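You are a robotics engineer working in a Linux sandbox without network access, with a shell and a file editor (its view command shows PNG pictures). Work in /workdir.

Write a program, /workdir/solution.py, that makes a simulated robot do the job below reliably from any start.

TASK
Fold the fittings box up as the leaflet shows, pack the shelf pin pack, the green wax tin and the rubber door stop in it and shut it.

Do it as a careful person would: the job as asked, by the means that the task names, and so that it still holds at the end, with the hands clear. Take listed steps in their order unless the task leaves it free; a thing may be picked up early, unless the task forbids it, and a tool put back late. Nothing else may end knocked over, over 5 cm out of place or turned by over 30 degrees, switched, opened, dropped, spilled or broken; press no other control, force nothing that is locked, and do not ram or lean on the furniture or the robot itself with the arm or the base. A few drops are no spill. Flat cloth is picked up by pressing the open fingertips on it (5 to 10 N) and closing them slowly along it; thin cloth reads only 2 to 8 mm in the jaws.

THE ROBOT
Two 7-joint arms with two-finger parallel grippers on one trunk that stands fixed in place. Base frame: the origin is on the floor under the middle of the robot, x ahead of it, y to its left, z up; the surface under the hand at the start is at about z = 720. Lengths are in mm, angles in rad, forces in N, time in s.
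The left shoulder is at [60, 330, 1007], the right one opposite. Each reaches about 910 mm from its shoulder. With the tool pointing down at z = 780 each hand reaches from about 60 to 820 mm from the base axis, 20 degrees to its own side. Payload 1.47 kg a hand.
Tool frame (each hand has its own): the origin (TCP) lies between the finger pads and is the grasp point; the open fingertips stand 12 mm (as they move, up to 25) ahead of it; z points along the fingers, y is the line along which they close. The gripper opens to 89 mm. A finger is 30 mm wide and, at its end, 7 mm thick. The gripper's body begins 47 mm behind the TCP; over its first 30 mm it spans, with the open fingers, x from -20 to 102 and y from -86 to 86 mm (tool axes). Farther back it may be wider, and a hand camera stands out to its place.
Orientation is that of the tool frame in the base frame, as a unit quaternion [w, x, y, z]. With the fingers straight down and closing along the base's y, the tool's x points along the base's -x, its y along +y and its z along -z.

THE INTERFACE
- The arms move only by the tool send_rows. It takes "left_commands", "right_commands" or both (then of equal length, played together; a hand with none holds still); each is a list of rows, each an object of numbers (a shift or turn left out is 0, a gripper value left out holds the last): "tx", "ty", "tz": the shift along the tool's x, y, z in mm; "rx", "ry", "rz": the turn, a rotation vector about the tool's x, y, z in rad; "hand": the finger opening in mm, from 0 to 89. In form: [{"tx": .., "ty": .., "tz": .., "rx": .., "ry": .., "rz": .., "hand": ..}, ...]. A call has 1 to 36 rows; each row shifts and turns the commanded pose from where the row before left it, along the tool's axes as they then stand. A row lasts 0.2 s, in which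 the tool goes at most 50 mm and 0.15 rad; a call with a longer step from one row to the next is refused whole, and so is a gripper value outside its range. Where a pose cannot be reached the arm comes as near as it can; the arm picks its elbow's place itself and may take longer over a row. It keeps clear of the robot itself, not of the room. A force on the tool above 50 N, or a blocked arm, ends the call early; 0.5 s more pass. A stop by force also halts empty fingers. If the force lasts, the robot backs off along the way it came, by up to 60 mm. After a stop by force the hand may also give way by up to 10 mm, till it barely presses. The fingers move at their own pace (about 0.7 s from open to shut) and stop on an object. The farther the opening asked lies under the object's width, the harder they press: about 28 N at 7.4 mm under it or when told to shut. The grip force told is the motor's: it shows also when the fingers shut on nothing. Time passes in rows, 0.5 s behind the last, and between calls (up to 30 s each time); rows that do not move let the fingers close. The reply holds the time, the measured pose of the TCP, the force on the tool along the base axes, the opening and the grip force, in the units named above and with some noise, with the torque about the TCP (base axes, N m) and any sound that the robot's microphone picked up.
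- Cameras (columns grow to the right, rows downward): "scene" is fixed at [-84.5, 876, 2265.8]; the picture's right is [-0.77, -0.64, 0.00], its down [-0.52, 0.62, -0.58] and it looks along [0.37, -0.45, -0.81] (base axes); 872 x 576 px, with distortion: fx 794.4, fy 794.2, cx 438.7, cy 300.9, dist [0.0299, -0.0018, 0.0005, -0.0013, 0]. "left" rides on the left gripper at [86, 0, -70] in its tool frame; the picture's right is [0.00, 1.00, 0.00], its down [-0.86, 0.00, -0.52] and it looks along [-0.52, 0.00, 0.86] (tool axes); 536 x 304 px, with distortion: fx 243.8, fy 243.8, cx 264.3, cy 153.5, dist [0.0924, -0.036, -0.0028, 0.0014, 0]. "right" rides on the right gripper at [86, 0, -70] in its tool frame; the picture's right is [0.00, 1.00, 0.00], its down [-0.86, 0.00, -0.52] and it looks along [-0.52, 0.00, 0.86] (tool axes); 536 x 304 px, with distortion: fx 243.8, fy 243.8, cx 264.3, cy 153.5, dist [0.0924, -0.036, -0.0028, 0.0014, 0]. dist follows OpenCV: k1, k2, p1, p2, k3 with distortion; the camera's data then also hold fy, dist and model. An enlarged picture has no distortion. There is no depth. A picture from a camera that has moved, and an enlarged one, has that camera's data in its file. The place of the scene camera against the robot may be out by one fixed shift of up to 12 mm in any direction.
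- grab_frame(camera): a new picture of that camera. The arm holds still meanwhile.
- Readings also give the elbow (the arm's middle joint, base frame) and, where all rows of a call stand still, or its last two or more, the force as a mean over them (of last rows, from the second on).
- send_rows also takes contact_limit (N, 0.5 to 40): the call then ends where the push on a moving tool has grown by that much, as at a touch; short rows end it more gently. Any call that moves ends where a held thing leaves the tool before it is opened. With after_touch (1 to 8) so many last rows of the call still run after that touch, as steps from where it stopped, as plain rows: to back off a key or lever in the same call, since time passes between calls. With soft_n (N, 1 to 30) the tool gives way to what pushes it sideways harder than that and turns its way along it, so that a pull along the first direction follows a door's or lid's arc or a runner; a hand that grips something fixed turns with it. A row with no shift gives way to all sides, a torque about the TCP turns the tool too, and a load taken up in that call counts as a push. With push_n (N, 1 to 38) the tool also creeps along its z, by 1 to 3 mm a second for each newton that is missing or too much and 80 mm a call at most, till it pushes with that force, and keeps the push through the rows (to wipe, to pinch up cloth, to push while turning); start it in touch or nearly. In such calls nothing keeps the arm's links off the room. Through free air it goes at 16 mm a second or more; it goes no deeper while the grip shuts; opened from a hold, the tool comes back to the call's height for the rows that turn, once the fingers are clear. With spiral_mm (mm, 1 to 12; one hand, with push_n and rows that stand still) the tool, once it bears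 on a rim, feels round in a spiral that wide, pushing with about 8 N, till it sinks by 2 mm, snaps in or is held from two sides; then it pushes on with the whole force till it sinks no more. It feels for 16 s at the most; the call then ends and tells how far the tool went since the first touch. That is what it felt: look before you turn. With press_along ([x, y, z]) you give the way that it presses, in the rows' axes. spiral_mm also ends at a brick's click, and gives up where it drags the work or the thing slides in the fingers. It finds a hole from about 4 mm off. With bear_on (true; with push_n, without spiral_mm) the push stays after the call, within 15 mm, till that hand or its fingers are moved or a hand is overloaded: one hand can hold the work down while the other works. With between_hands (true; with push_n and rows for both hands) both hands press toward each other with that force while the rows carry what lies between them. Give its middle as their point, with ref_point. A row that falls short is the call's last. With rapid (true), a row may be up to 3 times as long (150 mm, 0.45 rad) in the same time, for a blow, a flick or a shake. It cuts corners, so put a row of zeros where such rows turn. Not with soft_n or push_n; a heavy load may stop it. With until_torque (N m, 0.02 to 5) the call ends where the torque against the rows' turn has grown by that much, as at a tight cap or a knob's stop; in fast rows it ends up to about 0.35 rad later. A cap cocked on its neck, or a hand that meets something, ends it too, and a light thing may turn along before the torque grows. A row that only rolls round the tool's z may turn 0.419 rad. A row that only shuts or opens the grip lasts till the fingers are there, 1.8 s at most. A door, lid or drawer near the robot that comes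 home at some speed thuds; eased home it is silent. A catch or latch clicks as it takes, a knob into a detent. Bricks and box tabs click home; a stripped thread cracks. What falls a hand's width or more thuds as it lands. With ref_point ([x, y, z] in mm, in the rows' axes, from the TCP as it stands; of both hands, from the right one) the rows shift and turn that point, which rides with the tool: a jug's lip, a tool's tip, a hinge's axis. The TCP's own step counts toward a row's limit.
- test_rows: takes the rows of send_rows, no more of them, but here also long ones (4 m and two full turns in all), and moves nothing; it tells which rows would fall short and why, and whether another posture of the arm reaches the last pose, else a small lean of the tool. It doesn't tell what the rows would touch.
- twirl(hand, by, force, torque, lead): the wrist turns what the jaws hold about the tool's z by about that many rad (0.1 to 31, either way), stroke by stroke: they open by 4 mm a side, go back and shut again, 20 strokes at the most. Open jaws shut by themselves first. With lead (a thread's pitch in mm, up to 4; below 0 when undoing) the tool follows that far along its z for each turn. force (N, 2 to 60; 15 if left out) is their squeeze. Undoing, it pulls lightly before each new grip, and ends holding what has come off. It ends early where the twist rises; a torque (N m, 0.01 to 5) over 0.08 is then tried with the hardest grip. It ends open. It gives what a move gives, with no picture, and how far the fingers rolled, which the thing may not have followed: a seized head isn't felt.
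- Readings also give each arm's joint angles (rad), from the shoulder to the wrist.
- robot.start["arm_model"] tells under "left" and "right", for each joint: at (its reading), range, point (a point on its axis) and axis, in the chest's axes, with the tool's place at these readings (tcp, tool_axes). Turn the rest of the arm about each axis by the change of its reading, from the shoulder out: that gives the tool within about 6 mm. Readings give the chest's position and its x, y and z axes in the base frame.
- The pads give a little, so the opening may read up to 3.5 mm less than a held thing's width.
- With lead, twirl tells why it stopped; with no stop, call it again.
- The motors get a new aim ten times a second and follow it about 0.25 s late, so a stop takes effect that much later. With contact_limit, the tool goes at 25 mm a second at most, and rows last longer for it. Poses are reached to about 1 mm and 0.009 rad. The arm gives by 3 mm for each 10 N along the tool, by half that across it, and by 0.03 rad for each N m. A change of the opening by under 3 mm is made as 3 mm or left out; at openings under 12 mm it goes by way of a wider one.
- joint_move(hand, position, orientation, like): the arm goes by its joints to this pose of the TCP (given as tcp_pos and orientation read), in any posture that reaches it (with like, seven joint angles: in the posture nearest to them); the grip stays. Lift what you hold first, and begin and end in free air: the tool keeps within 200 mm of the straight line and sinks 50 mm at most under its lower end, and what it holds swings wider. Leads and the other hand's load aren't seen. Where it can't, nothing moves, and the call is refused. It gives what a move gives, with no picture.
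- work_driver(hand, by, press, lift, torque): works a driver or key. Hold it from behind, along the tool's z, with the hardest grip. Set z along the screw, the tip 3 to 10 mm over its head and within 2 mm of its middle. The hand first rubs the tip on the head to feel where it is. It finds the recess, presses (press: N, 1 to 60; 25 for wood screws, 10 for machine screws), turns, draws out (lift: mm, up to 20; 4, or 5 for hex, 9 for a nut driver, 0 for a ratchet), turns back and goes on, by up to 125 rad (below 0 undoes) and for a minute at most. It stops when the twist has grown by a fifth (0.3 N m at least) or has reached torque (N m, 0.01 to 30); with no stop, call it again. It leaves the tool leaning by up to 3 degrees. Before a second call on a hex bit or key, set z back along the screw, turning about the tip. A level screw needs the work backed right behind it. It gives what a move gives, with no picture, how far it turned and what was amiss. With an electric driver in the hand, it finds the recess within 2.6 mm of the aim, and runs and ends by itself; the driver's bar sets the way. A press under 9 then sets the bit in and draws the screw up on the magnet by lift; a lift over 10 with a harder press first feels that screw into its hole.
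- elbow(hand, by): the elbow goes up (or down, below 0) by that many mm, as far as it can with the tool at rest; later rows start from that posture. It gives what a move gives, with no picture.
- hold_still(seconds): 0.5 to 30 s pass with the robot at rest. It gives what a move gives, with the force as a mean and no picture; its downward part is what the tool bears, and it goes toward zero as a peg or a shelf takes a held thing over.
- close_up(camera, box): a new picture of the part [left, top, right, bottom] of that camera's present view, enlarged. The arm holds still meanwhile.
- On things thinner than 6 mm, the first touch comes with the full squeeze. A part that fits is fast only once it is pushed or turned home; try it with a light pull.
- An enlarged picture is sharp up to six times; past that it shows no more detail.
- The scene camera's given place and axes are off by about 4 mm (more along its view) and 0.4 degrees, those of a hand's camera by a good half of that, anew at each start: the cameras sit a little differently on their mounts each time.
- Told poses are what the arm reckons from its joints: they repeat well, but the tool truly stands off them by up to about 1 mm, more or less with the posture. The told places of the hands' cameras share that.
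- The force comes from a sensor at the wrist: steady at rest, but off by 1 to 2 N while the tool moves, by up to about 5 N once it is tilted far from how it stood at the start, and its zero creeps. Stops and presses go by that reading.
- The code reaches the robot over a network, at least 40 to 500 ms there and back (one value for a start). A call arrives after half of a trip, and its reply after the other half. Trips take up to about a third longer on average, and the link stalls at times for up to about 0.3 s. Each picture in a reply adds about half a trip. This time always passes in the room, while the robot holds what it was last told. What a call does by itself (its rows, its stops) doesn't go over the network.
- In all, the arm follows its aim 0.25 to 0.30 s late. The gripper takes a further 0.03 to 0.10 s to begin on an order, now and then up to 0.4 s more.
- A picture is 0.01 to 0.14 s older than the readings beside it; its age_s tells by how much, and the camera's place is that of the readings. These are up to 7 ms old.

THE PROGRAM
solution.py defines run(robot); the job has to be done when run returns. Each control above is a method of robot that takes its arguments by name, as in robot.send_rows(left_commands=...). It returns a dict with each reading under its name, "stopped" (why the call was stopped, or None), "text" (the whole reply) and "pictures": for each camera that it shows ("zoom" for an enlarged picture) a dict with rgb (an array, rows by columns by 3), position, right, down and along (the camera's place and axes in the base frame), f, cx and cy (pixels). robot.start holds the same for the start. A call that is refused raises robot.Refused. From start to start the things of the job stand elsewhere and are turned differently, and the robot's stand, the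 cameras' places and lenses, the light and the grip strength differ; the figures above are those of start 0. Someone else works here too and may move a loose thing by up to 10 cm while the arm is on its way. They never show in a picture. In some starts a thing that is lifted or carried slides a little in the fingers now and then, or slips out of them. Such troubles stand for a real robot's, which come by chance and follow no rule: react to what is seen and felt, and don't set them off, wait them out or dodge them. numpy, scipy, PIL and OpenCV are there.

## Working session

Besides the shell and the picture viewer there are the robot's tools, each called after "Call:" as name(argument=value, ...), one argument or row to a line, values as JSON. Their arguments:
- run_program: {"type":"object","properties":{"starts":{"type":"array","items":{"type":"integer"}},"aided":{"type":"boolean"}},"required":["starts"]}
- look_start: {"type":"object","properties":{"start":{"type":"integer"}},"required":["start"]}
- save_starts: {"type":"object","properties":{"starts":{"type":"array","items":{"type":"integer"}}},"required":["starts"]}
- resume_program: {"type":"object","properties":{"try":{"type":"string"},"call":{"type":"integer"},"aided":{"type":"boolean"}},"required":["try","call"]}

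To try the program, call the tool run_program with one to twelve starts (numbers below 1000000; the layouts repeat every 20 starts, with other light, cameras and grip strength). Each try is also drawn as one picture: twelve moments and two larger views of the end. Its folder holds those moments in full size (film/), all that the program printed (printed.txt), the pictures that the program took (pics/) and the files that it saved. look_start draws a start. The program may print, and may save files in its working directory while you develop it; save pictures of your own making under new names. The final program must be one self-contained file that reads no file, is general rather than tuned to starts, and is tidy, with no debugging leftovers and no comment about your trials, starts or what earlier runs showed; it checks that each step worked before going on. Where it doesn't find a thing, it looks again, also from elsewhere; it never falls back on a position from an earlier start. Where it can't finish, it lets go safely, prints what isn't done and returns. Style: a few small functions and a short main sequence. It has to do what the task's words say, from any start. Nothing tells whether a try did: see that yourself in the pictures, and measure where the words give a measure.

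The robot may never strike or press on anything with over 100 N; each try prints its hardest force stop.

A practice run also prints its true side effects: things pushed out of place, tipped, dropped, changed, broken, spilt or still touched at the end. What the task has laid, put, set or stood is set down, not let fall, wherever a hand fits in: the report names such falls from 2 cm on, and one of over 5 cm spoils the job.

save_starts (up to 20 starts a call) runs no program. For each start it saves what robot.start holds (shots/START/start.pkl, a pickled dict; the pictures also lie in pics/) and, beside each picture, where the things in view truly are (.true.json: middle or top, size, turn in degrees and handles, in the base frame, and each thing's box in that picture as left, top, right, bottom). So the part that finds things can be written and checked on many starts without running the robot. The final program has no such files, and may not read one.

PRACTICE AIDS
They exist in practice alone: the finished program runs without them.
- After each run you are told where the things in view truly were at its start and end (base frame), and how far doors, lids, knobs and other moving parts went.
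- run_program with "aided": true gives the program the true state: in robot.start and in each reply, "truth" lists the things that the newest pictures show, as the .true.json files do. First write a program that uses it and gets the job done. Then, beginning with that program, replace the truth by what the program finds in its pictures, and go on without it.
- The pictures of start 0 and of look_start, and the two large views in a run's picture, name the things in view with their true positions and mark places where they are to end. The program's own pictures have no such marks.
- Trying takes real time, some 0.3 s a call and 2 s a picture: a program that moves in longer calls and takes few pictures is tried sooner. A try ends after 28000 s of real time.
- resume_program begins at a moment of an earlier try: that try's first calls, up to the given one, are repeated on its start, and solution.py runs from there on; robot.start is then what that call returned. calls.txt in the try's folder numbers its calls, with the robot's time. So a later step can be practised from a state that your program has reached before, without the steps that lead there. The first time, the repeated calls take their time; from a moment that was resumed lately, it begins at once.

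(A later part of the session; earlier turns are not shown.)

```bash
cd /workdir && cat dev/moves.py
```

```text
class Box:
    """Where the box lies. Its axes: x across the sides, y from the front wall to the lid, z up."""

    def __init__(self, x, y, yaw, z=TABLE):
        self.origin, self.yaw, self.axes = vec(x, y, z), yaw, turn(Z, yaw)

    def shifted(self, by):
        x, y, z = self.origin + by
        return Box(x, y, self.yaw, z)

    def world(self, points):
        return self.origin + np.asarray(points) @ self.axes.T

    def local(self, points):
        return (points - self.origin) @ self.axes

    def toward(self, other, t):
        return Box(*(self.origin + (other.origin - self.origin) * t)[:2], self.yaw + wrap(other.yaw - self.yaw) * t)

    def near(self, other, mm, degrees):
        return np.linalg.norm(self.origin - other.origin) < mm and abs(wrap(self.yaw - other.yaw)) < degrees

    def stance(self, hand, point, heading=180, lean=0, gap=0.0, cant=0):
        """A pose given in the box's axes; the hand's top leans along y by lean and along x by cant."""
        return Pose(self.world(point), wrist_range(hand, heading + self.yaw), self.axes[:2, :2] @ (cant, lean), gap)


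def travel(arms, hand, pose, height=115.0):
    """Up, across, and gently down to a pose."""
    here, above = arms.aim[hand], pose.raised(max(TABLE + height, pose.tip[2]))
    if here.tip[2] < TABLE + height - 3:
        arms.go({hand: [here.raised(TABLE + height)]})
    arms.settle(hand, above)
    arms.go({hand: [above]}, pace=25)
    if pose.tip[2] < above.tip[2]:
        arms.go({hand: [pose]}, pace=5, contact_limit=12)


def press(arms, hand, force, floor):
    """Bring the push of a hand that bears on something to this force, going no lower than floor."""
    for _ in range(4):
        lacking = arms.force(hand) - force * Z
        if arms.measured(hand).tip[2] < floor:
            raise Trouble(f'the {hand} hand found nothing to press on')
        if np.linalg.norm(lacking) > 2.5:
            arms.go({hand: [arms.pushing(hand, arms.aim[hand], lacking)] * 3}, pace=4)


def hold(arms, hand, pose, force):
    """Set the lowest edge of the shut fingertips on the spot pose.tip and press down there."""
    pose = pose.shifted(Z * (abs(pose.axes[2, :2]) @ (PAD_WIDTH / 2 - 2, PAD_THICK - 1)))
    travel(arms, hand, pose.shifted(Z * 20))
    arms.tare(hand, pose.shifted(Z * 7))
    arms.go({hand: [pose, *[arms.pushing(hand, pose, -min(force, 15) * Z)] * 3]}, pace=4)
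    press(arms, hand, force, pose.tip[2] - 6)


def release(arms, hand, height=115.0):
    at = replace(arms.measured(hand), gap=arms.aim[hand].gap)
    arms.go({hand: [at.shifted(Z * 1), at.shifted(Z * 4), at.raised(max(TABLE + height, at.tip[2] + 8))]}, pace=15)


def finger_shape(gap, side):
    """Corners of one finger in tool axes, from the point between the fingertips."""
    pad = [(x * 14, side * (gap / 2 + y), z) for x in (-1, 1) for y in (0, 6) for z in (0, -30)]
    return np.array(pad + [(x * 8, side * (gap / 2 + 13), -12) for x in (-1, 1)])


def twice(poses):
    return [pose for pose in poses for _ in range(2)]


def drag(arms, box, goal):
    """Slide the flat blank under a fingertip of each hand; it turns more readily while it also slides to and fro."""
    spots = {'left': -146, 'right': 190}

    def finger(hand, box, z):
        tip = box.world((0, spots[hand], z))
        return Pose(tip, 0.0, unit((SHOULDER[hand] - tip)[:2]) * 30, 0.0)

    for hand in HANDS:
        hold(arms, hand, finger(hand, box, CARD), 15)
    sunk = {hand: arms.aim[hand].tip - finger(hand, box, 0).tip for hand in HANDS}
    places = [box.toward(goal, t).shifted(-Y * 30 * np.sin(3 * np.pi * t) ** 2) for t in np.linspace(0, 1, 60)]
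    arms.go({hand: [finger(hand, place, 0).shifted(sunk[hand]) for place in places] for hand in HANDS}, pace=15)
    for hand in HANDS:
        release(arms, hand)


def fold_flat_panel(arms, hand, holder, box, hinge, out, width, heading, upto, push=16, squash=0):
    """Raise a panel off the table by pushing on its cut edge, and bend it over by upto degrees.

    Returns the box with its place across that edge, and the table's height, as the finger felt them."""
    outward = box.axes @ vec(*out, 0)
    base = box.stance(hand, (*hinge, 0), heading).shifted(outward * PAD_FACE)

    def at(s, z, along=0.0, up=0.0):
        return arms.pushing(hand, base.shifted(outward * s + Z * z), outward * along + Z * up)

    def turning(angle):
        s, c = sincos(angle)
        on_edge = np.clip((85 - angle) / 40, 0, 1)
        lift = 200 / width * min(1, angle / 15)
        radius, drop = (width, np.interp(angle, [42, 67], [0, 9])) if angle < 90 else (width - 9, 0)
        return at(radius * c + 1.5 * s + slack * (1 - on_edge * c), 1.5 + radius * s - 1.5 * c - drop - slack * on_edge * s,
                  -push * on_edge * c - lift * s, -push * on_edge * s + lift * c)

    travel(arms, hand, at(width + 7, 20))
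    arms.tare(hand, at(width + 7, 6))
    for z in (0, -2, -4):
        arms.go({hand: [at(width + 7, z, 0, -4)] * 3}, pace=4)
        if arms.force(hand)[2] > 2:
            break
    base = base.raised(arms.measured(hand).tip[2])
    held = arms.aim[holder]
    arms.go({hand: [at(width, 0, -3, -3)]}, pace=2)
    arms.go({hand: [at(width, 0, -push, -2)] * 3, holder: [arms.pushing(holder, held, outward * push * 0.5)]}, pace=2)
    for _ in range(3):
        lacking = push - outward @ arms.force(hand)
        if lacking < 1.5:
            break
        base = base.shifted(-outward * (outward @ arms.give(hand) @ outward) * lacking)
        arms.go({hand: [at(width, 0, -push, -2)] * 3}, pace=2)
    slack = outward @ (arms.measured(hand).tip - base.tip) - width
    felt = box.shifted(outward * (outward @ (base.tip - box.world((*hinge, 0))) - PAD_FACE + slack) + Z * (base.tip[2] - box.origin[2]))
    arms.go({hand: [turning(angle) for angle in (5, 10, 15, 20, 28, 35, 45, 45)]}, pace=3)
    arms.go({hand: [turning(angle) for angle in (*range(55, upto - 3, 12), upto, upto)], holder: [held]}, pace=4)
    if squash:
        for _ in range(3):
            lacking = squash - arms.force(hand)[2]
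            if lacking > 2.5:
                arms.go({hand: [arms.pushing(hand, arms.aim[hand], -Z * lacking)] * 3}, pace=3)
        arms.call('hold_still', seconds=4)
    if upto < 90:
        arms.go({hand: [at(width * 0.7 + slack, width * 0.6), at(width + 12, 15)]}, pace=8)
    else:
        arms.go({hand: [turning(angle) for angle in range(upto, 84, -10)] + [at(25 + slack, width - 5), at(28 + slack, width + 20)]}, pace=6)
    return felt


def set_upright(arms, box, hinge, angle):
    """Pinch a panel that was bent over and leave it at angle."""
    outward, (s, c) = np.sign(hinge[0]), sincos(angle)

    def astride(r, gap):
        return box.stance('right', (hinge[0] + outward * r * c, hinge[1], 1.5 + r * s), 90, gap=gap, cant=outward * (90 - angle))

    if np.linalg.norm(arms.aim['right'].tip - astride(65, 50).tip) > 60:
        travel(arms, 'right', astride(65, 50), 80)
    arms.go({'right': [astride(65, 50)] * 3 + [astride(14, 50)] + [astride(14, 0)] * 6}, pace=15)
    arms.go({'right': [astride(14, 30)] * 3 + [astride(65, 30)]}, pace=15)


def fold_ear(arms, box, sx, sy):
    """Swing an ear in with one finger, then pinch it against its side so that the crease keeps it there.

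    The finger leans out and rises as it goes, which lifts the ear's tip clear of the slot under it."""
    root, inward, along = vec(sx * 101.5, sy * 73.5, 0), vec(-sx, 0, 0), vec(0, sy, 0)
    tool = box.axes.T @ box.stance('right', root, 90).axes
    side = np.sign(tool[:, 1] @ inward)

    def at(offset, gap, cant):
        return box.stance('right', root + turn(Y, sx * cant) @ offset, 90, gap=gap, cant=sx * cant)

    def swinging(angle, up=0, off=0):
        gap = np.interp(angle, [15, 60], [0, 50])
        radius = np.interp(angle, [-15, 15, 45, 90], [36, 45, 39, 29])
        z = np.interp(angle, [45, 105], [17, 24]) + up
        s, c = sincos(angle)
        ear, normal = along * c + inward * s, -along * s + inward * c
        corners = (finger_shape(gap, side) if angle > 0 else np.r_[finger_shape(0, 1), finger_shape(0, -1)]) @ tool.T
        middle = tool[:, 1] * side * (gap / 2 + 3) * (angle > 0)
        return at(ear * radius - normal * (1.5 + off + ((corners - middle) @ normal).max()) - middle + Z * z, gap, 7)

    def pinching(gap):
        return at(-along * 28 + inward * (gap / 2 - 2) + Z * 22, gap, 3)

    travel(arms, 'right', swinging(-50, up=45, off=8), 80)
    arms.go({'right': [swinging(-50, off=8)] * 2}, pace=5, contact_limit=12)
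    arms.go({'right': [swinging(angle) for angle in (-45, -30, -15, 0, 15, 30, 45, 60, 60, 60, 75, 90, 105, 120, 135)]
             + [pinching(gap) for gap in (36, 24, 12, 12, 12)]}, pace=8)
    arms.go({'right': [pinching(24), pinching(36)] + [swinging(angle) for angle in (135, 120, 105, 90, 80)] + [swinging(80, up=55)]}, pace=10)


def outer_tip(arms, box, y, z, lean, gap=0, push=0, down=0):
    """The left hand at the front wall, with the pad edge of its outer fingertip at (y, z)."""
    s, c = sincos(lean)
    pose = box.stance('left', (-25, y + gap / 2 * c, z + gap / 2 * s), 180, -lean, gap)
    return arms.pushing('left', pose, box.axes @ vec(0, push, -down))


def raise_front(arms, box):
    """Lift the front wall from under the inner wall, then bear on its narrow top and edge inward until that tips over."""
    edge = partial(outer_tip, arms, box)

    def rising(angle):
        s, c = sincos(angle)
        return edge(-81.5 - 60 * c, 60 * s - 3, 33, 0, 4)

    arms.go({'left': [edge(-183, 6, 33)]}, pace=15)
    arms.go({'left': [edge(-155, 6, 33)] + [rising(angle) for angle in range(12, 91, 13)]}, pace=5)
    arms.go({'left': twice([edge(-75, 60, 20, 0, 3), edge(-75, 59, 0, 0, 3)])}, pace=3, spin=0.06)
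    arms.go({'left': twice(edge(-75, z, 0, 0, 1, down) for z, down in ((53, 12), (50, 20), (48, 28)))}, pace=3)
    for y in np.arange(-75, -64, 1.5):
        arms.go({'left': [edge(y, 48, 0, 0, 1, 30)] * 4}, pace=3)
        if box.local(arms.measured('left').tip)[2] < 51:
            return
    raise Trouble("the wall's top did not tip over")


def crease_inner_wall(arms, box):
    """Slide lightly from the wall's top onto the inner wall and bend that down, so that it stays bent."""
    edge = partial(outer_tip, arms, box)
    way = (-73, 56, 5), (-60, 56, 8), (-45, 56, 8), (-50, 55, 8), (-50, 46, 12), (-50, 36, 12), (-50, 26, 10)
    arms.go({'left': twice(edge(y, z, 0, 0, 0, down) for y, z, down in way)}, pace=3)
    arms.go({'left': [edge(-52, 42, 0), edge(-72, 56, 0), edge(-90, 80, 0), edge(-125, 80, 25, 85)]}, pace=8)


def roll_front(arms, box):
    """Back the front wall with one finger and roll the inner wall over the ears with the other, until both are pinched."""
    edge = partial(outer_tip, arms, box)

    def backing(angle, radius):
        s, c = sincos(angle)
        return edge(-76.5 - radius * c - 1.5 * s, 1.5 + radius * s - 1.5 * c, 45, 85, 6)

    def rolling(bend):
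        (sh, ch), (s, c) = sincos(bend / 2), sincos(bend)
        y, z = 1.5 + 6.8 * sh + 32 * s - 1.5 * c, 46.5 + 6.8 * ch + 32 * c + 1.5 * s
        low = np.interp(bend, [90, 120, 150, 180], [20, 19, 16, 14.5])
        return edge(-78, low, np.degrees(np.arctan2(z - low, y)), np.hypot(z - low, y), 7, np.interp(bend, [70, 90, 180], [0, 4, 0]))

    def closing(y, z, lean, up=0):
        """The pad edge of the inner fingertip at (y, z), the outer pad on the front wall."""
        s, c = sincos(lean)
        gap = max(0, (y + 78) * c + (z - (48 if lean < 0 else z)) * s)
        return edge(y - gap * c, z - gap * s, lean, gap, 2, -up)

    arms.go({'left': [edge(-130, 40, 45, 85), edge(-115, 27, 45, 85)]}, pace=8)
    arms.go({'left': twice(backing(*step) for step in ((55, 35), (75, 30), (90, 20)))}, pace=4, spin=0.06)
    arms.go({'left': twice(rolling(bend) for bend in (70, 90, 105, 120, 135))}, pace=4, spin=0.06)
    ends = [closing(-51, 20, 5), closing(-55, 18, -6), closing(-60, 18, -8, 3), closing(-65, 18, -8, 6), closing(-70, 18, -8, 6)]
    arms.go({'left': twice(twice(ends)) + [replace(ends[-1], gap=0)] * 5 + [edge(-73, 19, 0)] * 2}, pace=4, spin=0.06)
    if not 2.6 * CARD < arms.measured('left').gap < 6 * CARD:
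        raise Trouble('the inner wall did not roll over')


def press_tabs_home(arms, box):
    """The right hand presses on the wall's top as the left lets go of it, until the tabs click into their slots."""
    clicks, opened = arms.clicks, box.stance('left', (-25, -73, 19), gap=30)
    release(arms, 'right')
    hold(arms, 'right', box.stance('right', (72, -73, 51), 90, cant=20), 15)
    for _ in range(4):
        press(arms, 'right', 34, TABLE + 42)
        arms.go({'left': [opened] * 4})
        press(arms, 'right', 36, TABLE + 42)
        if arms.clicks > clicks:
            break
        press(arms, 'right', 20, TABLE + 42)
        arms.go({'left': [replace(opened, gap=0)] * 5})
    arms.go({'left': [opened] * 3 + [opened.shifted(Z * 90)]}, pace=10)
    release(arms, 'right')


def slide_tray(arms, box, goal):
    """Take the tray by its front wall and slide it."""
    def grip(box, gap, z=22):
        return box.stance('left', (0, -73, z), gap=gap)

    travel(arms, 'left', grip(box, 28))
    arms.go({'left': [grip(box, 0)] * 5 + [grip(goal, 0)] * 2 + [grip(goal, 28)] * 4 + [grip(goal, 28, 115)]}, pace=12)


def crease_back_wall(arms, box):
    """Take the lid by its near wing, which keeps it straight, and swing it up about the back wall's crease."""
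    def by_wing(angle, gap, back=0, pull=0):
        swing = turn(X, angle)
        pose = box.stance('right', vec(97, 76.5, 1.5) + swing @ vec(0, 100, 16.5), 270, 55 - angle, gap)
        return arms.pushing('right', pose.shifted(-pose.axes[:, 2] * back), box.axes @ swing @ Y * pull)

    travel(arms, 'right', by_wing(0, 40, 100), 130)
    arms.tare('right', by_wing(0, 40))
    arms.go({'right': [by_wing(0, 0)] * 5})
    arms.go({'right': [by_wing(angle, 0, 0, 3) for angle in (5, 10, 20, 30, 45, 60, 75, 85, 90, 90)]}, pace=8, spin=0.08)
    arms.go({'right': [by_wing(angle, 0) for angle in (75, 60, 50)] + [by_wing(50, 40)] * 4
             + [by_wing(50, 40, 70), by_wing(50, 40, 70).shifted(Z * 100)]}, pace=12)


def shut_lid(arms, box):
    """Push the lid over. Astride the back edge, the right hand backs it while the left tucks the flap in."""
    def behind(wall, lid, r, gap):
        """The front finger on the lid's outer face, r from the lid's crease."""
        (sw, cw), (s, c) = sincos(wall), sincos(wall + lid)
        along, out = vec(0, c, s), vec(0, s, -c)
        tool = box.axes.T @ box.stance('right', (0, 0, 0), 180, 45).axes
        side = -np.sign(tool[1, 1])
        corners = finger_shape(gap, side) @ tool.T
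        crease = vec(0, 76.5 + 44.7 * cw, 1.5 + 44.7 * sw)
        point = crease + along * (r - tool[:, 1] @ along * side * gap / 2) + out * (1.5 - (corners @ out).min())
        return box.stance('right', point, 180, 45, gap)

    def astride(lid, back=0):
        s, c = sincos(lid)
        front, rear = vec(76.5 - 76 * s + 1.5 * c, 46.2 + 76 * c + 1.5 * s), vec(78.5 + back, 37)
        span = rear - front
        return box.stance('right', (0, *(front + rear) / 2), 180, np.degrees(np.arctan2(-span[1], span[0])), np.hypot(*span))

    def tucking(lid, flap, r, off=0, push=0):
        """The fingertip on the flap, r from its crease; flap is its turn from upright."""
        (s, c), (sf, cf) = sincos(lid), sincos(flap)
        point = vec(80 - 143.8 * s, 46.2 + 143.8 * c) + r * vec(-sf, cf) + vec(cf, sf) * (1.5 + off + 3.9 * abs(cf + sf))
        return arms.pushing('left', box.stance('left', (0, *point), 180, -45), box.axes @ Y * push)

    above = behind(22, 0, 150, 0).shifted(Z * 110)
    travel(arms, 'right', above, 200)
    arms.go({'right': [behind(22, 0, 150, 0)]}, pace=25)
    arms.tare('right', behind(22, 0, 120, 0))
    arms.go({'right': [behind(wall, 0, 120, 0) for wall in (35, 50, 70, 90)]}, pace=10)
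    arms.go({'right': [behind(90, 15, 100, 40)] + [behind(90, 30, 76, 85)] * 2}, pace=6)
    release(arms, 'left', 60)
    arms.go({'left': [box.stance('left', (0, -130, 80), 180, -45)] * 2}, pace=10)
    arms.go({'right': [behind(90, 38, 76, 85), behind(90, 46, 76, 85)] + [astride(lid) for lid in (55, 60, 68, 68)]}, pace=4)
    arms.go({'left': [tucking(68, 122, 28, 30)] * 2}, pace=10)
    arms.go({'left': [tucking(68, *step) for step in ((122, 28, 8), (137, 27, 0, 2), (152, 25, 0, 3), (167, 23, 0, 4), (185, 21, 0, 5), (185, 21, 0, 5))]}, pace=3)
    arms.go({'right': twice(astride(lid) for lid in (70, 72, 74, 76, 78)),
             'left': twice(tucking(lid, 185, r, 0, 5) for lid, r in ((70, 20), (72, 19), (74, 18), (76, 17), (78, 16)))}, pace=10)
    arms.go({'left': [tucking(78, 180, 13, 35)]}, pace=5)
    arms.go({'right': [astride(lid) for lid in (82, 85, 88, 88, 88)]}, pace=2)
    arms.go({'right': [astride(88, 6)] * 3 + [astride(88, 6).shifted(Z * 80)]}, pace=8)


def press_lid(arms, box):
    """Push the lid's front down until it lies level with the walls."""
    level = box.stance('right', (0, -40, 45))
    travel(arms, 'right', level.shifted(Z * 65))
    arms.move({'right': [level] * 4}, pace=4, contact_limit=8)
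    release(arms, 'right')
```

```bash
cd /workdir && cat dev/see.py
```

```text
def mirrored(outline):
    return [(-x, y) for x, y in outline[1::-1] + outline[:1:-1]]


def strip(half, start, end, half_at_end=None):
    way, far = np.sign(end - start), half_at_end or half
    return [(-way * half, start), (way * half, start), (way * far, end), (-way * far, end)]


# The flat blank: each panel's parent and its outline, anticlockwise, beginning with the crease between the two.
PANELS = {'base': (None, strip(101.5, -76.5, 76.5)),
          'front wall': ('base', strip(101.5, -76.5, -121.5)),
          'wall top': ('front wall', strip(101.5, -121.5, -128.3)),
          'inner wall': ('wall top', strip(96, -128.3, -171.5)),
          'back wall': ('base', strip(101.5, 76.5, 121.2)),
          'lid': ('back wall', strip(98, 121.2, 265)),
          'flap': ('lid', strip(94, 265, 301, 80))}
for SIDE, SHAPE in (('near', list), ('far', mirrored)):
    PANELS.update({
        f'{SIDE} side': ('base', SHAPE([(101.5, 73.5), (101.5, -73.5), (147, -73.5), (147, 73.5)])),
        f'{SIDE} front ear': (f'{SIDE} side', SHAPE([(145, -73.5), (104, -73.5), (104, -131), (135, -131), (145, -110)])),
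        f'{SIDE} back ear': (f'{SIDE} side', SHAPE([(103, 73.5), (145, 73.5), (145, 105), (135, 124.5), (103, 124.5)])),
        f'{SIDE} wing': ('lid', SHAPE([(97, 257), (97, 128), (109, 133), (119, 143), (135, 167), (135, 243)]))})


def panel_corners(folds):
    """The corners of every panel in the box's axes, with the creases bent by these angles."""
    frames, corners = {None: (np.eye(3), np.zeros(3))}, []
    for name, (parent, outline) in PANELS.items():
        flat = np.c_[outline, np.full(len(outline), CARD / 2)]
        bend, (axes, shift) = turn(flat[1] - flat[0], folds.get(name, 0)), frames[parent]
        frames[name] = axes, shift = axes @ bend, shift + axes @ (flat[0] - bend @ flat[0])
        corners.append(np.r_[flat - Z * CARD / 2, flat + Z * CARD / 2] @ axes.T + shift)
    return corners


def draw(shape, bodies):
    """A mask of convex bodies, given by their corners in pixels."""
    mask = np.zeros(shape[:2], np.uint8)
    for corners in bodies:
        cv2.fillConvexPoly(mask, cv2.convexHull(np.int32(np.round(corners * 16))), 1, shift=4)
    return mask


def disc(radius):
    return cv2.getStructuringElement(cv2.MORPH_ELLIPSE, (2 * int(radius) + 1,) * 2)


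def ramp(value, no, yes):
    return np.clip((value - no) / (yes - no), 0, 1)


CELL = 2.0
GRID = np.stack(np.meshgrid(np.arange(300, 900, CELL), np.arange(-650, 520, CELL)), -1)    # a plan of the table


def cells(points):
    return (np.asarray(points)[..., :2] - GRID[0, 0]) / CELL


class View:
    """A hand camera's picture, and for each sort of thing a layer that tells where it shows (0 to 1)."""

    def __init__(self, picture):
        self.position, self.axes = vec(*picture['position']), np.array([picture[k] for k in ('right', 'down', 'along')])
        lens = np.array([[picture['f'], 0, picture['cx']], [0, picture['fy'], picture['cy']], [0, 0, 1]])
        self.lens = np.diag([2, 2, 1]) @ lens
        size = 2 * picture['rgb'].shape[1], 2 * picture['rgb'].shape[0]
        maps = cv2.initUndistortRectifyMap(lens, vec(*picture['dist']), None, self.lens, size, cv2.CV_32F)
        rgb = cv2.GaussianBlur(cv2.remap(np.float32(picture['rgb']), *maps, cv2.INTER_LINEAR), (0, 0), 1.2) + 2
        warm, lit = np.log(rgb[..., 0] / rgb[..., 2]), rgb.min(2) > 60
        table = np.median(rgb[lit & (warm < np.percentile(warm[lit], 20) + 0.1)], 0)
        red, green, blue = np.moveaxis(np.log(rgb / table), 2, 0)
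        warm, yellow, bright = red - blue, green - 0.6 * red - 0.4 * blue, (red + green + blue) / 3
        _, blobs = cv2.connectedComponents(np.uint8((rgb / table).max(2) < 0.45))
        fingers = np.isin(blobs, blobs[-1][blobs[-1] > 0]) | (rgb.max(2) < 2.5)
        self.seen = np.float32(1 - cv2.dilate(np.uint8(fingers), disc(4)))
        glare = ramp(bright, 0.2, 0.3) * ramp(warm, 0.5, 0.4)
        self.layers = {
            'card': np.maximum(ramp(warm, 0.1, 0.45), glare / 2),
            'table': ramp(abs(warm), 0.25, 0.15) * ramp(abs(yellow), 0.12, 0.08) * ramp(abs(bright + 0.1), 0.45, 0.35),
            'yellow': np.maximum(ramp(yellow, 0.03, 0.09) * ramp(warm, 0.1, 0.25) * ramp(bright, -0.9, -0.5), glare / 2),
            'green': ramp(yellow, 0.08, 0.18) * ramp(warm, 0.3, 0.15),
            'black': ramp(bright, -0.35, -0.65) * ramp(abs(warm - 0.15), 0.5, 0.3) * ramp(yellow, 0.2, 0.1)}

    def pixels(self, points):
        rays = (points - self.position) @ self.axes.T @ self.lens.T
        return rays[..., :2] / np.maximum(rays[..., 2:], 1)

    def evidence(self, layer):
        """1 where the layer shows, -1 where it does not, 0 where the view is blocked."""
        return np.float32((2 * self.layers[layer] - 1) * self.seen)

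    def plan(self, layer, height=0.0):
        """The evidence laid out on the grid, for things at that height."""
        pixels = self.pixels(np.dstack([GRID, np.full(GRID.shape[:2], TABLE + height)]))
        return cv2.remap(self.evidence(layer), np.float32(np.clip(pixels, -9, 9999)), None, cv2.INTER_LINEAR)


def match(plan, bodies, yaws, blur=2.0):
    """How well (up to 1) a shape stands out from its surroundings on a plan, and where, as a Box."""
    reach = int(max(np.linalg.norm(body[:, :2], axis=1).max() for body in bodies) / CELL) + 12
    found = []
    for yaw in yaws:
        inside = draw((2 * reach + 1,) * 2, [(body @ turn(Z, yaw).T)[:, :2] / CELL + reach for body in bodies])
        around = cv2.dilate(inside, disc(10)) - cv2.dilate(inside, disc(2))
        scores = cv2.filter2D(plan, -1, np.float32(inside / inside.sum() - around / around.sum()) / 2, borderType=cv2.BORDER_CONSTANT)
        _, score, _, (column, row) = cv2.minMaxLoc(cv2.GaussianBlur(scores, (0, 0), blur))
        found.append((score, *GRID[row, column], yaw))
    score, *place = max(found)
    return score, Box(*place)


def fit_box(view, box, folds, loose=()):
    """Fit the box's silhouette to a view. Returns the box, and its creases with the loose ones as measured."""
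    evidence = view.evidence('card')

    def overlap(state):
        box = Box(state['x'], state['y'], state['yaw'], state['z'])
        mask = draw(evidence.shape, [view.pixels(box.world(corners)) for corners in panel_corners(state)])
        return cv2.mean(evidence, mask)[0] * cv2.countNonZero(mask) - 0.5 * sum(abs(state[name] - folds[name]) for name in loose)

    def climb(state, scales, steps):
        best = overlap(state)
        for step in steps:
            before = None
            while best != before:
                before = best
                for name, scale in scales.items():
                    for tried in ({**state, name: state[name] + way * scale * step} for way in (1, -1)):
                        if (score := overlap(tried)) > best:
                            best, state = score, tried
        return state

    place = {'x': 1, 'y': 1, 'yaw': 0.3, 'z': 2}
    state = climb({**folds, 'x': box.origin[0], 'y': box.origin[1], 'yaw': box.yaw, 'z': TABLE}, place, (6, 2))
    for name in loose:
        state = max(({**state, name: folds[name] + by} for by in range(-140, 91, 10)), key=overlap)
    state = climb(state, {**place, **dict.fromkeys(loose, 2)}, (2, 1, 0.4))
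    return Box(state['x'], state['y'], state['yaw']), {name: state[name] for name in folds}
```

```bash
cd /workdir && cat dev/job.py; cat dev/dbg.py; cat sm.py; cat lg.sh
```

```text
@dataclass
class Item:
    name: str
    colour: str
    length: float
    width: float
    height: float
    spot: tuple     # its place in the box

    def outline(self):
        if self.length > self.width:
            return vec(*[(x * self.length / 2, y * self.width / 2, 0) for x in (-1, 1) for y in (-1, 1)])
        return vec(*[(*sincos(angle), 0) for angle in range(0, 360, 20)]) * self.width / 2


ITEMS = [Item('shelf pin pack', 'yellow', 75, 45, 26, (-42, 0)),
         Item('green wax tin', 'green', 49, 49, 24, (42, -26)),
         Item('rubber door stop', 'black', 41, 41, 30, (42, 32))]
TRAY_PLACE, LID_PLACE = Box(540, -170, 180), Box(530, -20, 180)
LOOKOUTS = [(560, 100), (640, 140), (610, 10), (610, 250), (510, 170), (560, -80)]
GRIP_LEAN, GRIP_HEIGHT, SET_HEADING = 20.0, 12.0, -90.0
SIDES = {'near': 1, 'far': -1}


def look(arms, hand, camera, heading=0.0, lean=20.0):
    """A picture from a hand's camera at this place (x, y, height), with the fingers open and out of the way."""
    pose = Pose(vec(0, 0, TABLE), wrist_range(hand, heading), -lean * vec(*sincos(heading)[::-1]), 89.0)
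    travel(arms, hand, pose.shifted(vec(*camera) + Z * TABLE - pose.tcp - pose.axes @ (86, 0, -70)))
    return View(arms.call('grab_frame', camera=hand)['pictures'][hand])


def stand_by(arms, hand):
    pose = Pose(vec(450, 200 if hand == 'left' else -420, TABLE + 200), 0.0, vec(0, 0), arms.aim[hand].gap)
    if np.linalg.norm(arms.aim[hand].tip - pose.tip) > 20:
        travel(arms, hand, pose)


def let_go(arms):
    """Open a hand that pinches something, and lift both."""
    for hand in HANDS:
        here = arms.measured(hand)
        if here.gap > arms.aim[hand].gap + 1.5:
            arms.move({hand: [replace(here, gap=min(89, here.gap + 15))] * 4})
        release(arms, hand, 150)


def spot_item(view, item, around=(570, 100), within=280):
    """How well the item shows in a view, and its place and turn as a Box."""
    plan = view.plan(item.colour, item.height * 0.7) * np.float32(np.linalg.norm(GRID - around[:2], axis=2) < within)
    return match(plan, [item.outline()], range(0, 180, 3) if item.length > item.width else [0])


def grip_pose(point, heading, gap, height=GRIP_HEIGHT):
    return Pose(vec(*point[:2], TABLE + height), heading, -GRIP_LEAN * vec(*sincos(heading)[::-1]), gap)


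def grip_heading(item, place, free):
    """A heading within reach that puts the fingers across the item and clear of its neighbours."""
    away = (place.origin - SHOULDER['left'])[:2]
    outward = np.degrees(np.arctan2(away[1], away[0]))
    if item.length > item.width:
        return wrap(2 * place.yaw, 2 * (outward - 30)) / 2

    def crowding(heading):
        feet = [[(x, side * (item.width / 2 + y), 0) for x in (-24, 20) for y in (8, 30)] for side in (-1, 1)]
        return 1 - free[draw(free.shape, cells(Box(*place.origin[:2], heading).world(feet))) > 0].mean()

    headings = outward + np.arange(-45 if np.linalg.norm(away) > 660 else -120, 46, 15)
    return min(headings, key=lambda heading: crowding(heading) + abs(heading - SET_HEADING) / 1000)


def pick_up(arms, item, place, free):
    """Close in on an item until two looks agree on where it is, and take it."""
    for _ in range(4):
        heading, before = grip_heading(item, place, free), place
        travel(arms, 'left', grip_pose(place.origin, heading, 89, 110), 110)
        score, place = spot_item(View(arms.call('grab_frame', camera='left')['pictures']['left']), item, before.origin, 160)
        if score < 0.42:
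            raise Trouble(f'the {item.name} is not where it was')
        if np.linalg.norm(place.origin - before.origin) < 18:
            break
    if item.length > item.width:
        heading = wrap(2 * place.yaw, 2 * heading) / 2
    arms.go({'left': [grip_pose(place.origin, heading, item.width + 22, 60)] * 3}, pace=20)
    arms.go({'left': [grip_pose(place.origin, heading, item.width + 22)] * 2}, pace=5, contact_limit=8)
    arms.go({'left': [grip_pose(place.origin, heading, item.width - 6)] * 5})
    if abs(arms.measured('left').gap - item.width + 1) > 3.5:
        raise Trouble(f'the fingers missed the {item.name}')


def set_down(arms, item, point, over):
    """Carry the held item to a point, with its bottom this high over the table, and lower it until it touches."""
    held, height = arms.aim['left'], GRIP_HEIGHT + over
    arms.carrying = True
    try:
        arms.go({'left': [held.raised(TABLE + height), grip_pose(point, SET_HEADING, held.gap, height)]}, pace=20)
    finally:
        if arms.measured('left').gap > held.gap + 2:
            arms.move({'left': [arms.aim['left'].raised(TABLE + GRIP_HEIGHT - 6)]}, pace=4, contact_limit=4)
        arms.carrying = False
    opened = replace(arms.aim['left'], gap=item.width + 14)
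    arms.go({'left': [opened] * 4 + [opened.raised(TABLE + 110)]}, pace=20)


def work_area(box):
    """The part of the table that the blank, the tray and the fingers will sweep."""
    swept = [box.toward(TRAY_PLACE, t).world(corners) for t in np.linspace(0, 1, 8) for corners in panel_corners({})]
    swept += [place.world([(x, y, 0) for x in (-half, half) for y in (front, 100)])
              for place, half, front in ((TRAY_PLACE, 165, -140), (TRAY_PLACE, 35, -260), (LID_PLACE, 110, -85))]
    return cv2.dilate(draw(GRID.shape, map(cells, swept)), disc(8 / CELL)) > 0


def free_spot(free, near):
    room = cv2.distanceTransform(cv2.morphologyEx(np.uint8(free), cv2.MORPH_CLOSE, disc(2)), cv2.DIST_L2, 5) * CELL
    room *= (abs(GRID[..., 0] - 565) < 145) & (GRID[..., 1] > 0)
    best = np.unravel_index(np.argmax(np.minimum(room, 70) - 0.02 * np.linalg.norm(GRID - near[:2], axis=2)), room.shape)
    if room[best] < 35:
        raise Trouble('there is no room to put things aside')
    return GRID[best]


class Job:
    """What is known of the box, the items and the free table, and the looks that keep it up to date."""

    def __init__(self, robot):
        self.arms, self.box, self.camera_error = Arms(robot), TRAY_PLACE, np.zeros(3)
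        self.folds = {name: 0.0 for name in PANELS if name != 'base'}
        self.view, self.places, self.free = None, {}, None

    def inspect(self, expected=(), turned=45):
        """Find the box anew from above, and measure the creases that are given with their expected angles."""
        stand_by(self.arms, 'left')
        for aside in ((0, 0), (0, 0), (30, -90), (-30, 90)):
            x, y = self.box.world((0, 50, 0))[:2] + aside
            self.view = look(self.arms, 'right', (np.clip(x, 520, 600), y, 430))
            self.view.position -= self.camera_error
            folds, before = {**self.folds, **dict(expected)}, self.box
            score, box = match(self.view.plan('card', CARD), panel_corners(folds), before.yaw + np.arange(-turned, turned + 1, 5))
            if score > 0.45:
                self.box, self.folds = fit_box(self.view, box, folds, list(expected))
                if self.box.near(before, 60, 180):
                    return stand_by(self.arms, 'right')
        raise Trouble('the box is nowhere to be seen')

    def calibrate(self):
        """The camera's error turns with the hand and the blank does not, so a look at a half turn tells them apart."""
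        view = look(self.arms, 'right', (*self.box.world((0, 50, 0))[:2], 390), heading=180)
        stand_by(self.arms, 'right')
        error = (self.box.origin - fit_box(view, self.box, self.folds)[0].origin) / 2
        if np.linalg.norm(error) > 12:
            raise Trouble('the blank does not show in the same place twice')
        self.camera_error, self.box = error, self.box.shifted(-error)

    def survey(self, items):
        """Look over the table beside the box, from more places while one of these items is missing."""
        stand_by(self.arms, 'right')
        self.free, scores = np.zeros(GRID.shape[:2], bool), {item.name: 0 for item in items}
        for count, lookout in enumerate(LOOKOUTS):
            view = look(self.arms, 'left', (*lookout, 450))
            self.free |= view.plan('table') > 0
            for item in items:
                score, place = spot_item(view, item)
                if score > scores[item.name]:
                    scores[item.name], self.places[item.name] = score, place
            if count and min(scores.values()) > 0.62:
                return
        if min(scores.values()) < 0.5:
            raise Trouble(f'the {min(scores, key=scores.get)} is nowhere to be seen')

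    def attempt(self, what, action):
        try:
            action()
        except Trouble as trouble:
            print(f'Trying to {what}: {trouble}')
            let_go(self.arms)

    def work(self, what, action, done, tries=4):
        """Do a step, and do it again while a look afterwards shows that it did not come off."""
        for _ in range(tries):
            self.attempt(what, action)
            if done():
                return
        raise Trouble(f'could not {what}')

    def place_box(self, mm, degrees):
        """Bring the blank to where its walls can be reached, or the finished tray to where its lid can."""
        goal, slide = (LID_PLACE, slide_tray) if self.folds['front wall'] > 80 else (TRAY_PLACE, drag)
        for _ in range(3):
            if not self.box.near(goal, mm, degrees):
                self.attempt('slide the box into reach', lambda: slide(self.arms, self.box, goal))
                self.inspect()
        if not self.box.near(goal, 45, 14):
            raise Trouble('could not slide the box into reach')

    def bend(self, what, action, goals):
        """A step whose outcome is the creases' angles; goals gives each as (least, expected, most)."""
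        def act():
            self.place_box(45, 14)
            action(self.arms, self.box)

        def done():
            self.inspect({name: goal[1] for name, goal in goals.items()})
            return all(low <= self.folds[name] <= high for name, (low, _, high) in goals.items())

        self.work(what, act, done)


def clear_table(job):
    area = work_area(job.box)

    def in_the_way():
        return [item for item in ITEMS if area[draw(area.shape, [cells(job.places[item.name].world(item.outline()))]) > 0].any()]

    def put_aside():
        item = in_the_way()[0]
        spot = free_spot(job.free & ~area, job.places[item.name].origin)
        pick_up(job.arms, item, job.places[item.name], job.free)
        set_down(job.arms, item, spot, 40)

    def clear():
        job.survey(ITEMS)
        return not in_the_way()

    if not clear():
        job.work('make room for folding', put_aside, clear, tries=8)


def place_blank(job):
    job.inspect(turned=180)
    clear_table(job)
    job.inspect()
    job.place_box(15, 4)
    job.calibrate()


def raise_side(job, side):
    sx, anyhow = SIDES[side], (-180, -45, 180)

    def action(arms, box):
        hold(arms, 'left', box.stance('left', (-25 * sx, -55, CARD), 180, -25), 30)
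        if job.folds[f'{side} side'] < 70:
            fold_flat_panel(arms, 'right', 'left', box, (101.5 * sx, 20), (sx, 0), 45.5, 90, 170, squash=25)
        set_upright(arms, box, (101.5 * sx, 20), 84)
        release(arms, 'left')

    job.bend(f'raise the {side} side', action, {f'{side} side': (75, 84, 92), f'{side} front ear': anyhow, f'{side} back ear': anyhow})


def fold_ears(job, side):
    sx, inside = SIDES[side], (40, 90, 180)

    def action(arms, box):
        hold(arms, 'left', box.stance('left', (0, -152, CARD), 180, -25), 30)
        for end, sy in (('front', -1), ('back', 1)):
            if job.folds[f'{side} {end} ear'] < 40:
                fold_ear(arms, box, sx, sy)
        set_upright(arms, box, (101.5 * sx, 0), 91)
        release(arms, 'left')

    job.bend(f'fold the {side} ears in', action, {f'{side} side': (86, 90, 100), f'{side} front ear': inside, f'{side} back ear': inside})


def fold_front(job):
    def action(arms, box):
        hold(arms, 'right', box.stance('right', (0, 45, CARD), 180, 25), 30)
        if job.folds['front wall'] < 30:
            felt = fold_flat_panel(arms, 'left', 'right', box, (-25, -121.5), (0, -1), 49.5, 180, 75)
            print('felt', box.local(felt.origin))
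            box = felt if felt.near(box, 6, 1) else box
            raise_front(arms, box)
            crease_inner_wall(arms, box)
        else:
            travel(arms, 'left', outer_tip(arms, box, -125, 80, 25, 85), 140)
        roll_front(arms, box)
        press_tabs_home(arms, box)

    job.folds.update({'wall top': 90, 'inner wall': 90})
    job.bend('roll the front wall', action, {'front wall': (80, 90, 105)})
    print('clicks', job.arms.clicks)
    job.folds.update({name: 90 for name in job.folds if re.search('side|ear$|front', name)})


def raise_wing(job, side):
    sx = SIDES[side]

    def action(arms, box):
        hold(arms, 'left', box.stance('left', (-30 * sx, 140, CARD), 180, -25), 30)
        if job.folds[f'{side} wing'] < 100:
            fold_flat_panel(arms, 'right', 'left', box, (97 * sx, 205), (sx, 0), 38, 90, 170, squash=10)
        set_upright(arms, box, (97 * sx, 205), 94)
        release(arms, 'left')

    job.bend(f'raise the {side} wing', action, {f'{side} wing': (84, 93, 120)})


def fold_flap(job):
    def action(arms, box):
        hold(arms, 'left', box.stance('left', (0, 135, CARD), 180, -25), 30)
        fold_flat_panel(arms, 'right', 'left', box, (0, 265), (0, 1), 36, 180, 105, push=18)
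        release(arms, 'left')

    job.bend('fold the flap', action, {'flap': (35, 60, 90)})


def pack(job, item):
    def action():
        job.survey([item])
        floor = draw(GRID.shape, [cells(job.box.world([(x, y, 0) for x in (-95, 95) for y in (-65, 70)]))]) > 0
        pick_up(job.arms, item, job.places[item.name], job.free | floor)
        set_down(job.arms, item, job.box.world((*item.spot, 0)), 62)

    def done():
        job.inspect()
        score, place = spot_item(job.view, item, job.box.origin)
        return score > 0.45 and np.linalg.norm(job.box.local(place.origin)[:2] - item.spot) < 14

    job.work(f'pack the {item.name}', action, done, tries=6)


def shut(job):
    def lid_angle():
        return job.folds['back wall'] + job.folds['lid']

    def action():
        arms, box = job.arms, job.box
        if lid_angle() < 160:
            hold(arms, 'left', box.stance('left', (-40, -70.5, 48), 180, -30), 28)
            if job.folds['back wall'] < 15:
                crease_back_wall(arms, box)
            shut_lid(arms, box)
            stand_by(arms, 'left')
        press_lid(arms, box)

    def done():
        job.arms.call('hold_still', seconds=5)
        job.inspect(dict.fromkeys(('back wall', 'lid', 'flap'), 90))
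        if lid_angle() > 150:
            view = look(job.arms, 'right', (*job.box.world((0, 260, 0))[:2], 220), job.box.yaw + 90, -15)
            job.folds = fit_box(view, job.box, job.folds, ('back wall', 'lid'))[1]
            stand_by(job.arms, 'right')
        return lid_angle() > 175

    job.work('shut the lid', action, done)


def run(robot):
    job = Job(robot)
    try:
        place_blank(job)
        for side in SIDES:
            raise_side(job, side)
        for side in SIDES:
            fold_ears(job, side)
        fold_front(job)
        job.place_box(12, 4)
        for side in SIDES:
            raise_wing(job, side)
        fold_flap(job)
        for item in ITEMS:
            pack(job, item)
        shut(job)
        print('The box is folded, packed and shut.')
    except (Trouble, robot.Refused) as trouble:
        let_go(job.arms)
        print(f'The job is not finished: {trouble}.')


# ---------------- development only ----------------
import sys, json, pickle
_log = open('log.txt', 'w')
_print = print
def print(*a, **k): _print(*a, file=_log, flush=True, **k)
np.set_printoptions(precision=1, suppress=True, linewidth=220)
MODEL = {'left': {'at': [0.68801, -0.26267, -0.24958, 2.12476, -0.0672, 1.27252, -2.67507], 'range': [[-3.05433, 3.05433], [-2.02458, 2.05949], [-3.05433, 3.05433], [-0.05236, 3.15905], [-3.05433, 3.05433], [-1.65806, 3.10669], [-3.05433, 3.05433]], 'point': [[60.0, 330.0, 0.0], [60.0, 330.0, 0.0], [1.2, 378.3, 282.9], [47.4, 357.1, 296.2], [362.5, 204.4, 269.4], [362.5, 204.4, 269.4], [430.3, 170.2, 172.4]], 'axis': [[0.0, 0.0, -1.0], [0.635, 0.7725, 0.0], [0.2006, -0.1649, -0.9657], [0.431, 0.9001, -0.0641], [-0.8537, 0.4298, 0.294], [0.4497, 0.8932, 0.0001], [0.0001, -0.0001, 1.0]], 'slides': [False, False, False, False, False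, False, False], 'tcp': [430.3, 170.2, 22.6], 'tool_axes': [[-1.0, -0.0001, 0.0001], [-0.0001, 1.0, 0.0001], [-0.0001, 0.0001, -1.0]]}, 'right': {'at': [1.47533, -0.43825, -0.86446, 2.01638, -0.33179, 1.42558, -2.43386], 'range': [[-3.05433, 3.05433], [-2.02458, 2.05949], [-3.05433, 3.05433], [-0.05236, 3.15905], [-3.05433, 3.05433], [-1.65806, 3.10669], [-3.05433, 3.05433]], 'point': [[60.0, -330.0, 0.0], [60.0, -330.0, 0.0], [48.1, -453.8, 265.3], [90.8, -426.9, 279.8], [372.5, -218.5, 303.7], [372.5, -218.5, 303.7], [430.4, -168.9, 207.0]], 'axis': [[0.0, 0.0, 1.0], [-0.9954, 0.0954, 0.0], [-0.0405, -0.4224, 0.9055], [-0.5804, 0.7476, 0.3228], [0.7513, 0.6445, -0.1418], [-0.651, 0.759, 0.0003], [0.0021, 0.0022, -1.0]], 'slides': [False, False, False, False, False, False, False], 'tcp': [430.7, -168.5, 57.2], 'tool_axes': [[-1.0, -0.0012, -0.0021], [-0.0012, 1.0, 0.0022], [0.0021, 0.0022, -1.0]]}}
TRUTH, SHOWN, NCALL, BASE = {}, {}, [0], [0]
def _note(r):
    for t in r.get('truth') or []: TRUTH[t['name']] = t
def tbox():
    t = TRUTH['fittings box']
    return Box(*t['centre'][:2], t['yaw'])
def ang(n): return TRUTH['fittings box ' + n]['now']
def angles():
    out = []
    for k, t in sorted(TRUTH.items()):
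        if 'now' in t and 'fittings' in k and abs(t['now'] - SHOWN.get(k, 0)) > 0.7:
            SHOWN[k] = t['now']
            out.append(f"{k[13:].replace('right ', 'R').replace('left ', 'L').replace(' ', '_')}={t['now']:.0f}")
    for k in ('fittings box', 'shelf pin pack', 'green wax tin', 'rubber door stop'):
        if k in TRUTH:
            t = TRUTH[k]; v = (*map(int, t['centre']), int(t['yaw'] % 360), t['tilt'])
            if k not in SHOWN or max(abs(p - q) for p, q in zip(v, SHOWN[k])) > 1:
                SHOWN[k] = v; out.append(f"{k.split()[-1]}={v}".replace(' ', ''))
    return ' '.join(out)
_init, _call = Arms.__init__, Arms.call
def init(self, robot):
    robot.start.setdefault('arm_model', MODEL)
    _note(robot.start); _init(self, robot)
def call(self, control, **kw):
    r = _call(self, control, **kw); _note(r); NCALL[0] += 1
    f, names = sys._getframe(1), []
    while f and f.f_code.co_name != 'run':
        if 'self' not in f.f_locals and f.f_code.co_name not in ('attempt', '<lambda>', '<listcomp>', '<dictcomp>'): names.append(f'{f.f_code.co_name}:{f.f_lineno}')
        f = f.f_back
    s = f"[{NCALL[0] + BASE[0]}] {'<'.join(names[:2])} "
    if control in ('grab_frame', 'close_up'):
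        json.dump(TRUTH, open(f'truth_{NCALL[0] + BASE[0]:03d}.json', 'w')); s += control
    else:
        box = tbox() if 'fittings box' in TRUTH else Box(540, -170, 180)
        for h in HANDS:
            if h + '_commands' in kw or kw.get('hand') == h or np.linalg.norm(self.force(h)) > 3:
                m = self.measured(h); F = box.axes.T @ self.force(h); p = box.local(m.tip)
                s += f"{h[0].upper()}({p[0]:.0f},{p[1]:.0f},{p[2]:.1f}) F({F[0]:.0f},{F[1]:.0f},{F[2]:.0f}) " + (f"w{m.gap:.1f} " if m.gap > 0.5 else '')
    print(s, angles(), ('STOP ' + r['stopped'][:110]) if r.get('stopped') else '')
    for l in r['text'].split('\n'):
        if re.search('sound|click|thud|heard|crack|short', l) and 'truth' not in l: print('   >>', l[:200])
    return r
Arms.__init__, Arms.call = init, call
def resume_sync(a):
    for h in HANDS:
        if np.linalg.norm(a.force(h)) > 4: a.aim[h] = a.pushing(h, a.aim[h], -a.force(h))
if 'fit_box' in globals():
    _fit, _spot, _match = fit_box, spot_item, match
    def tname(n): return 'fittings box ' + n.replace('near', 'right').replace('far', 'left').replace('wing', 'lid wing').replace('flap', 'lid flap')
    def fit_box(view, box, folds, loose=()):
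        box, f = _fit(view, box, folds, loose); s = LAST[0][0]
        t = TRUTH.get('fittings box')
        print(f"   fit {s:.2f}", (f"err {(box.origin[:2] - t['centre'][:2])} {wrap(box.yaw - t['yaw']):.1f}" if t else f'{box.origin[:2]} {box.yaw:.1f}'),
              ' '.join(f"{n.replace(' ', '_')}:{f[n]:.0f}/{TRUTH.get(tname(n), {}).get('now', -999):.0f}" for n in loose))
        return box, f
    LAST = [None]
    def match(*a, **k):
        LAST[0] = _match(*a, **k); return LAST[0]
    def spot_item(view, item, *a):
        r = _spot(view, item, *a); s = r[0]; x, y = r[1].origin[:2]; yaw = r[1].yaw; t = TRUTH.get(item.name)
        print(f"   spot {item.name.split()[-1]} {s:.2f}", (f"err {vec(x, y) - t['centre'][:2]}" + (f" {wrap(2 * (yaw - t['yaw'])) / 2:.0f}" if item.length > item.width else '')) if t else (x, y, yaw)) if s > 0.4 else None
        return r
import sys,glob,re,os
ds=sorted(glob.glob('runs/*')); last=ds[-1].split('/')[1][:3]
pat=sys.argv[1] if len(sys.argv)>1 else last
for d in sorted(glob.glob(f'runs/{pat}*')):
    print('#',d); cur={}; mx={}; out=[]
    for l in open(d+'/log.txt'):
        for k,v in re.findall(r'(\w+)=(\S+)',l):
            cur[k]=v
            try: mx[k]=max(mx.get(k,-999),float(v))
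            except ValueError: pass
        if 'grab_frame' in l:
            out.append(re.match(r'\[\d+\]',l).group(0)+' '+' '.join(f"{k}={v}"+(f"^{mx[k]:.0f}" if k in mx and mx[k]>float(v)+3 else '') for k,v in cur.items())); cur={}; mx={}
        elif l.startswith('   '): out[-1]+=' |'+l.strip()
        elif not l.startswith('[') or ('STOP' in l and 'left the tool' not in l and 'as much as was asked' not in l): out.append(l.strip()[:200])
    print('\n'.join(out), cur or '')
    print(''.join(open(d+'/printed.txt').readlines()[-1:]))
#!/bin/sh
for d in $(ls -d runs/* | tail -${1:-1}); do echo $d; cat $d/log.txt; tail -n 12 $d/printed.txt; done
```

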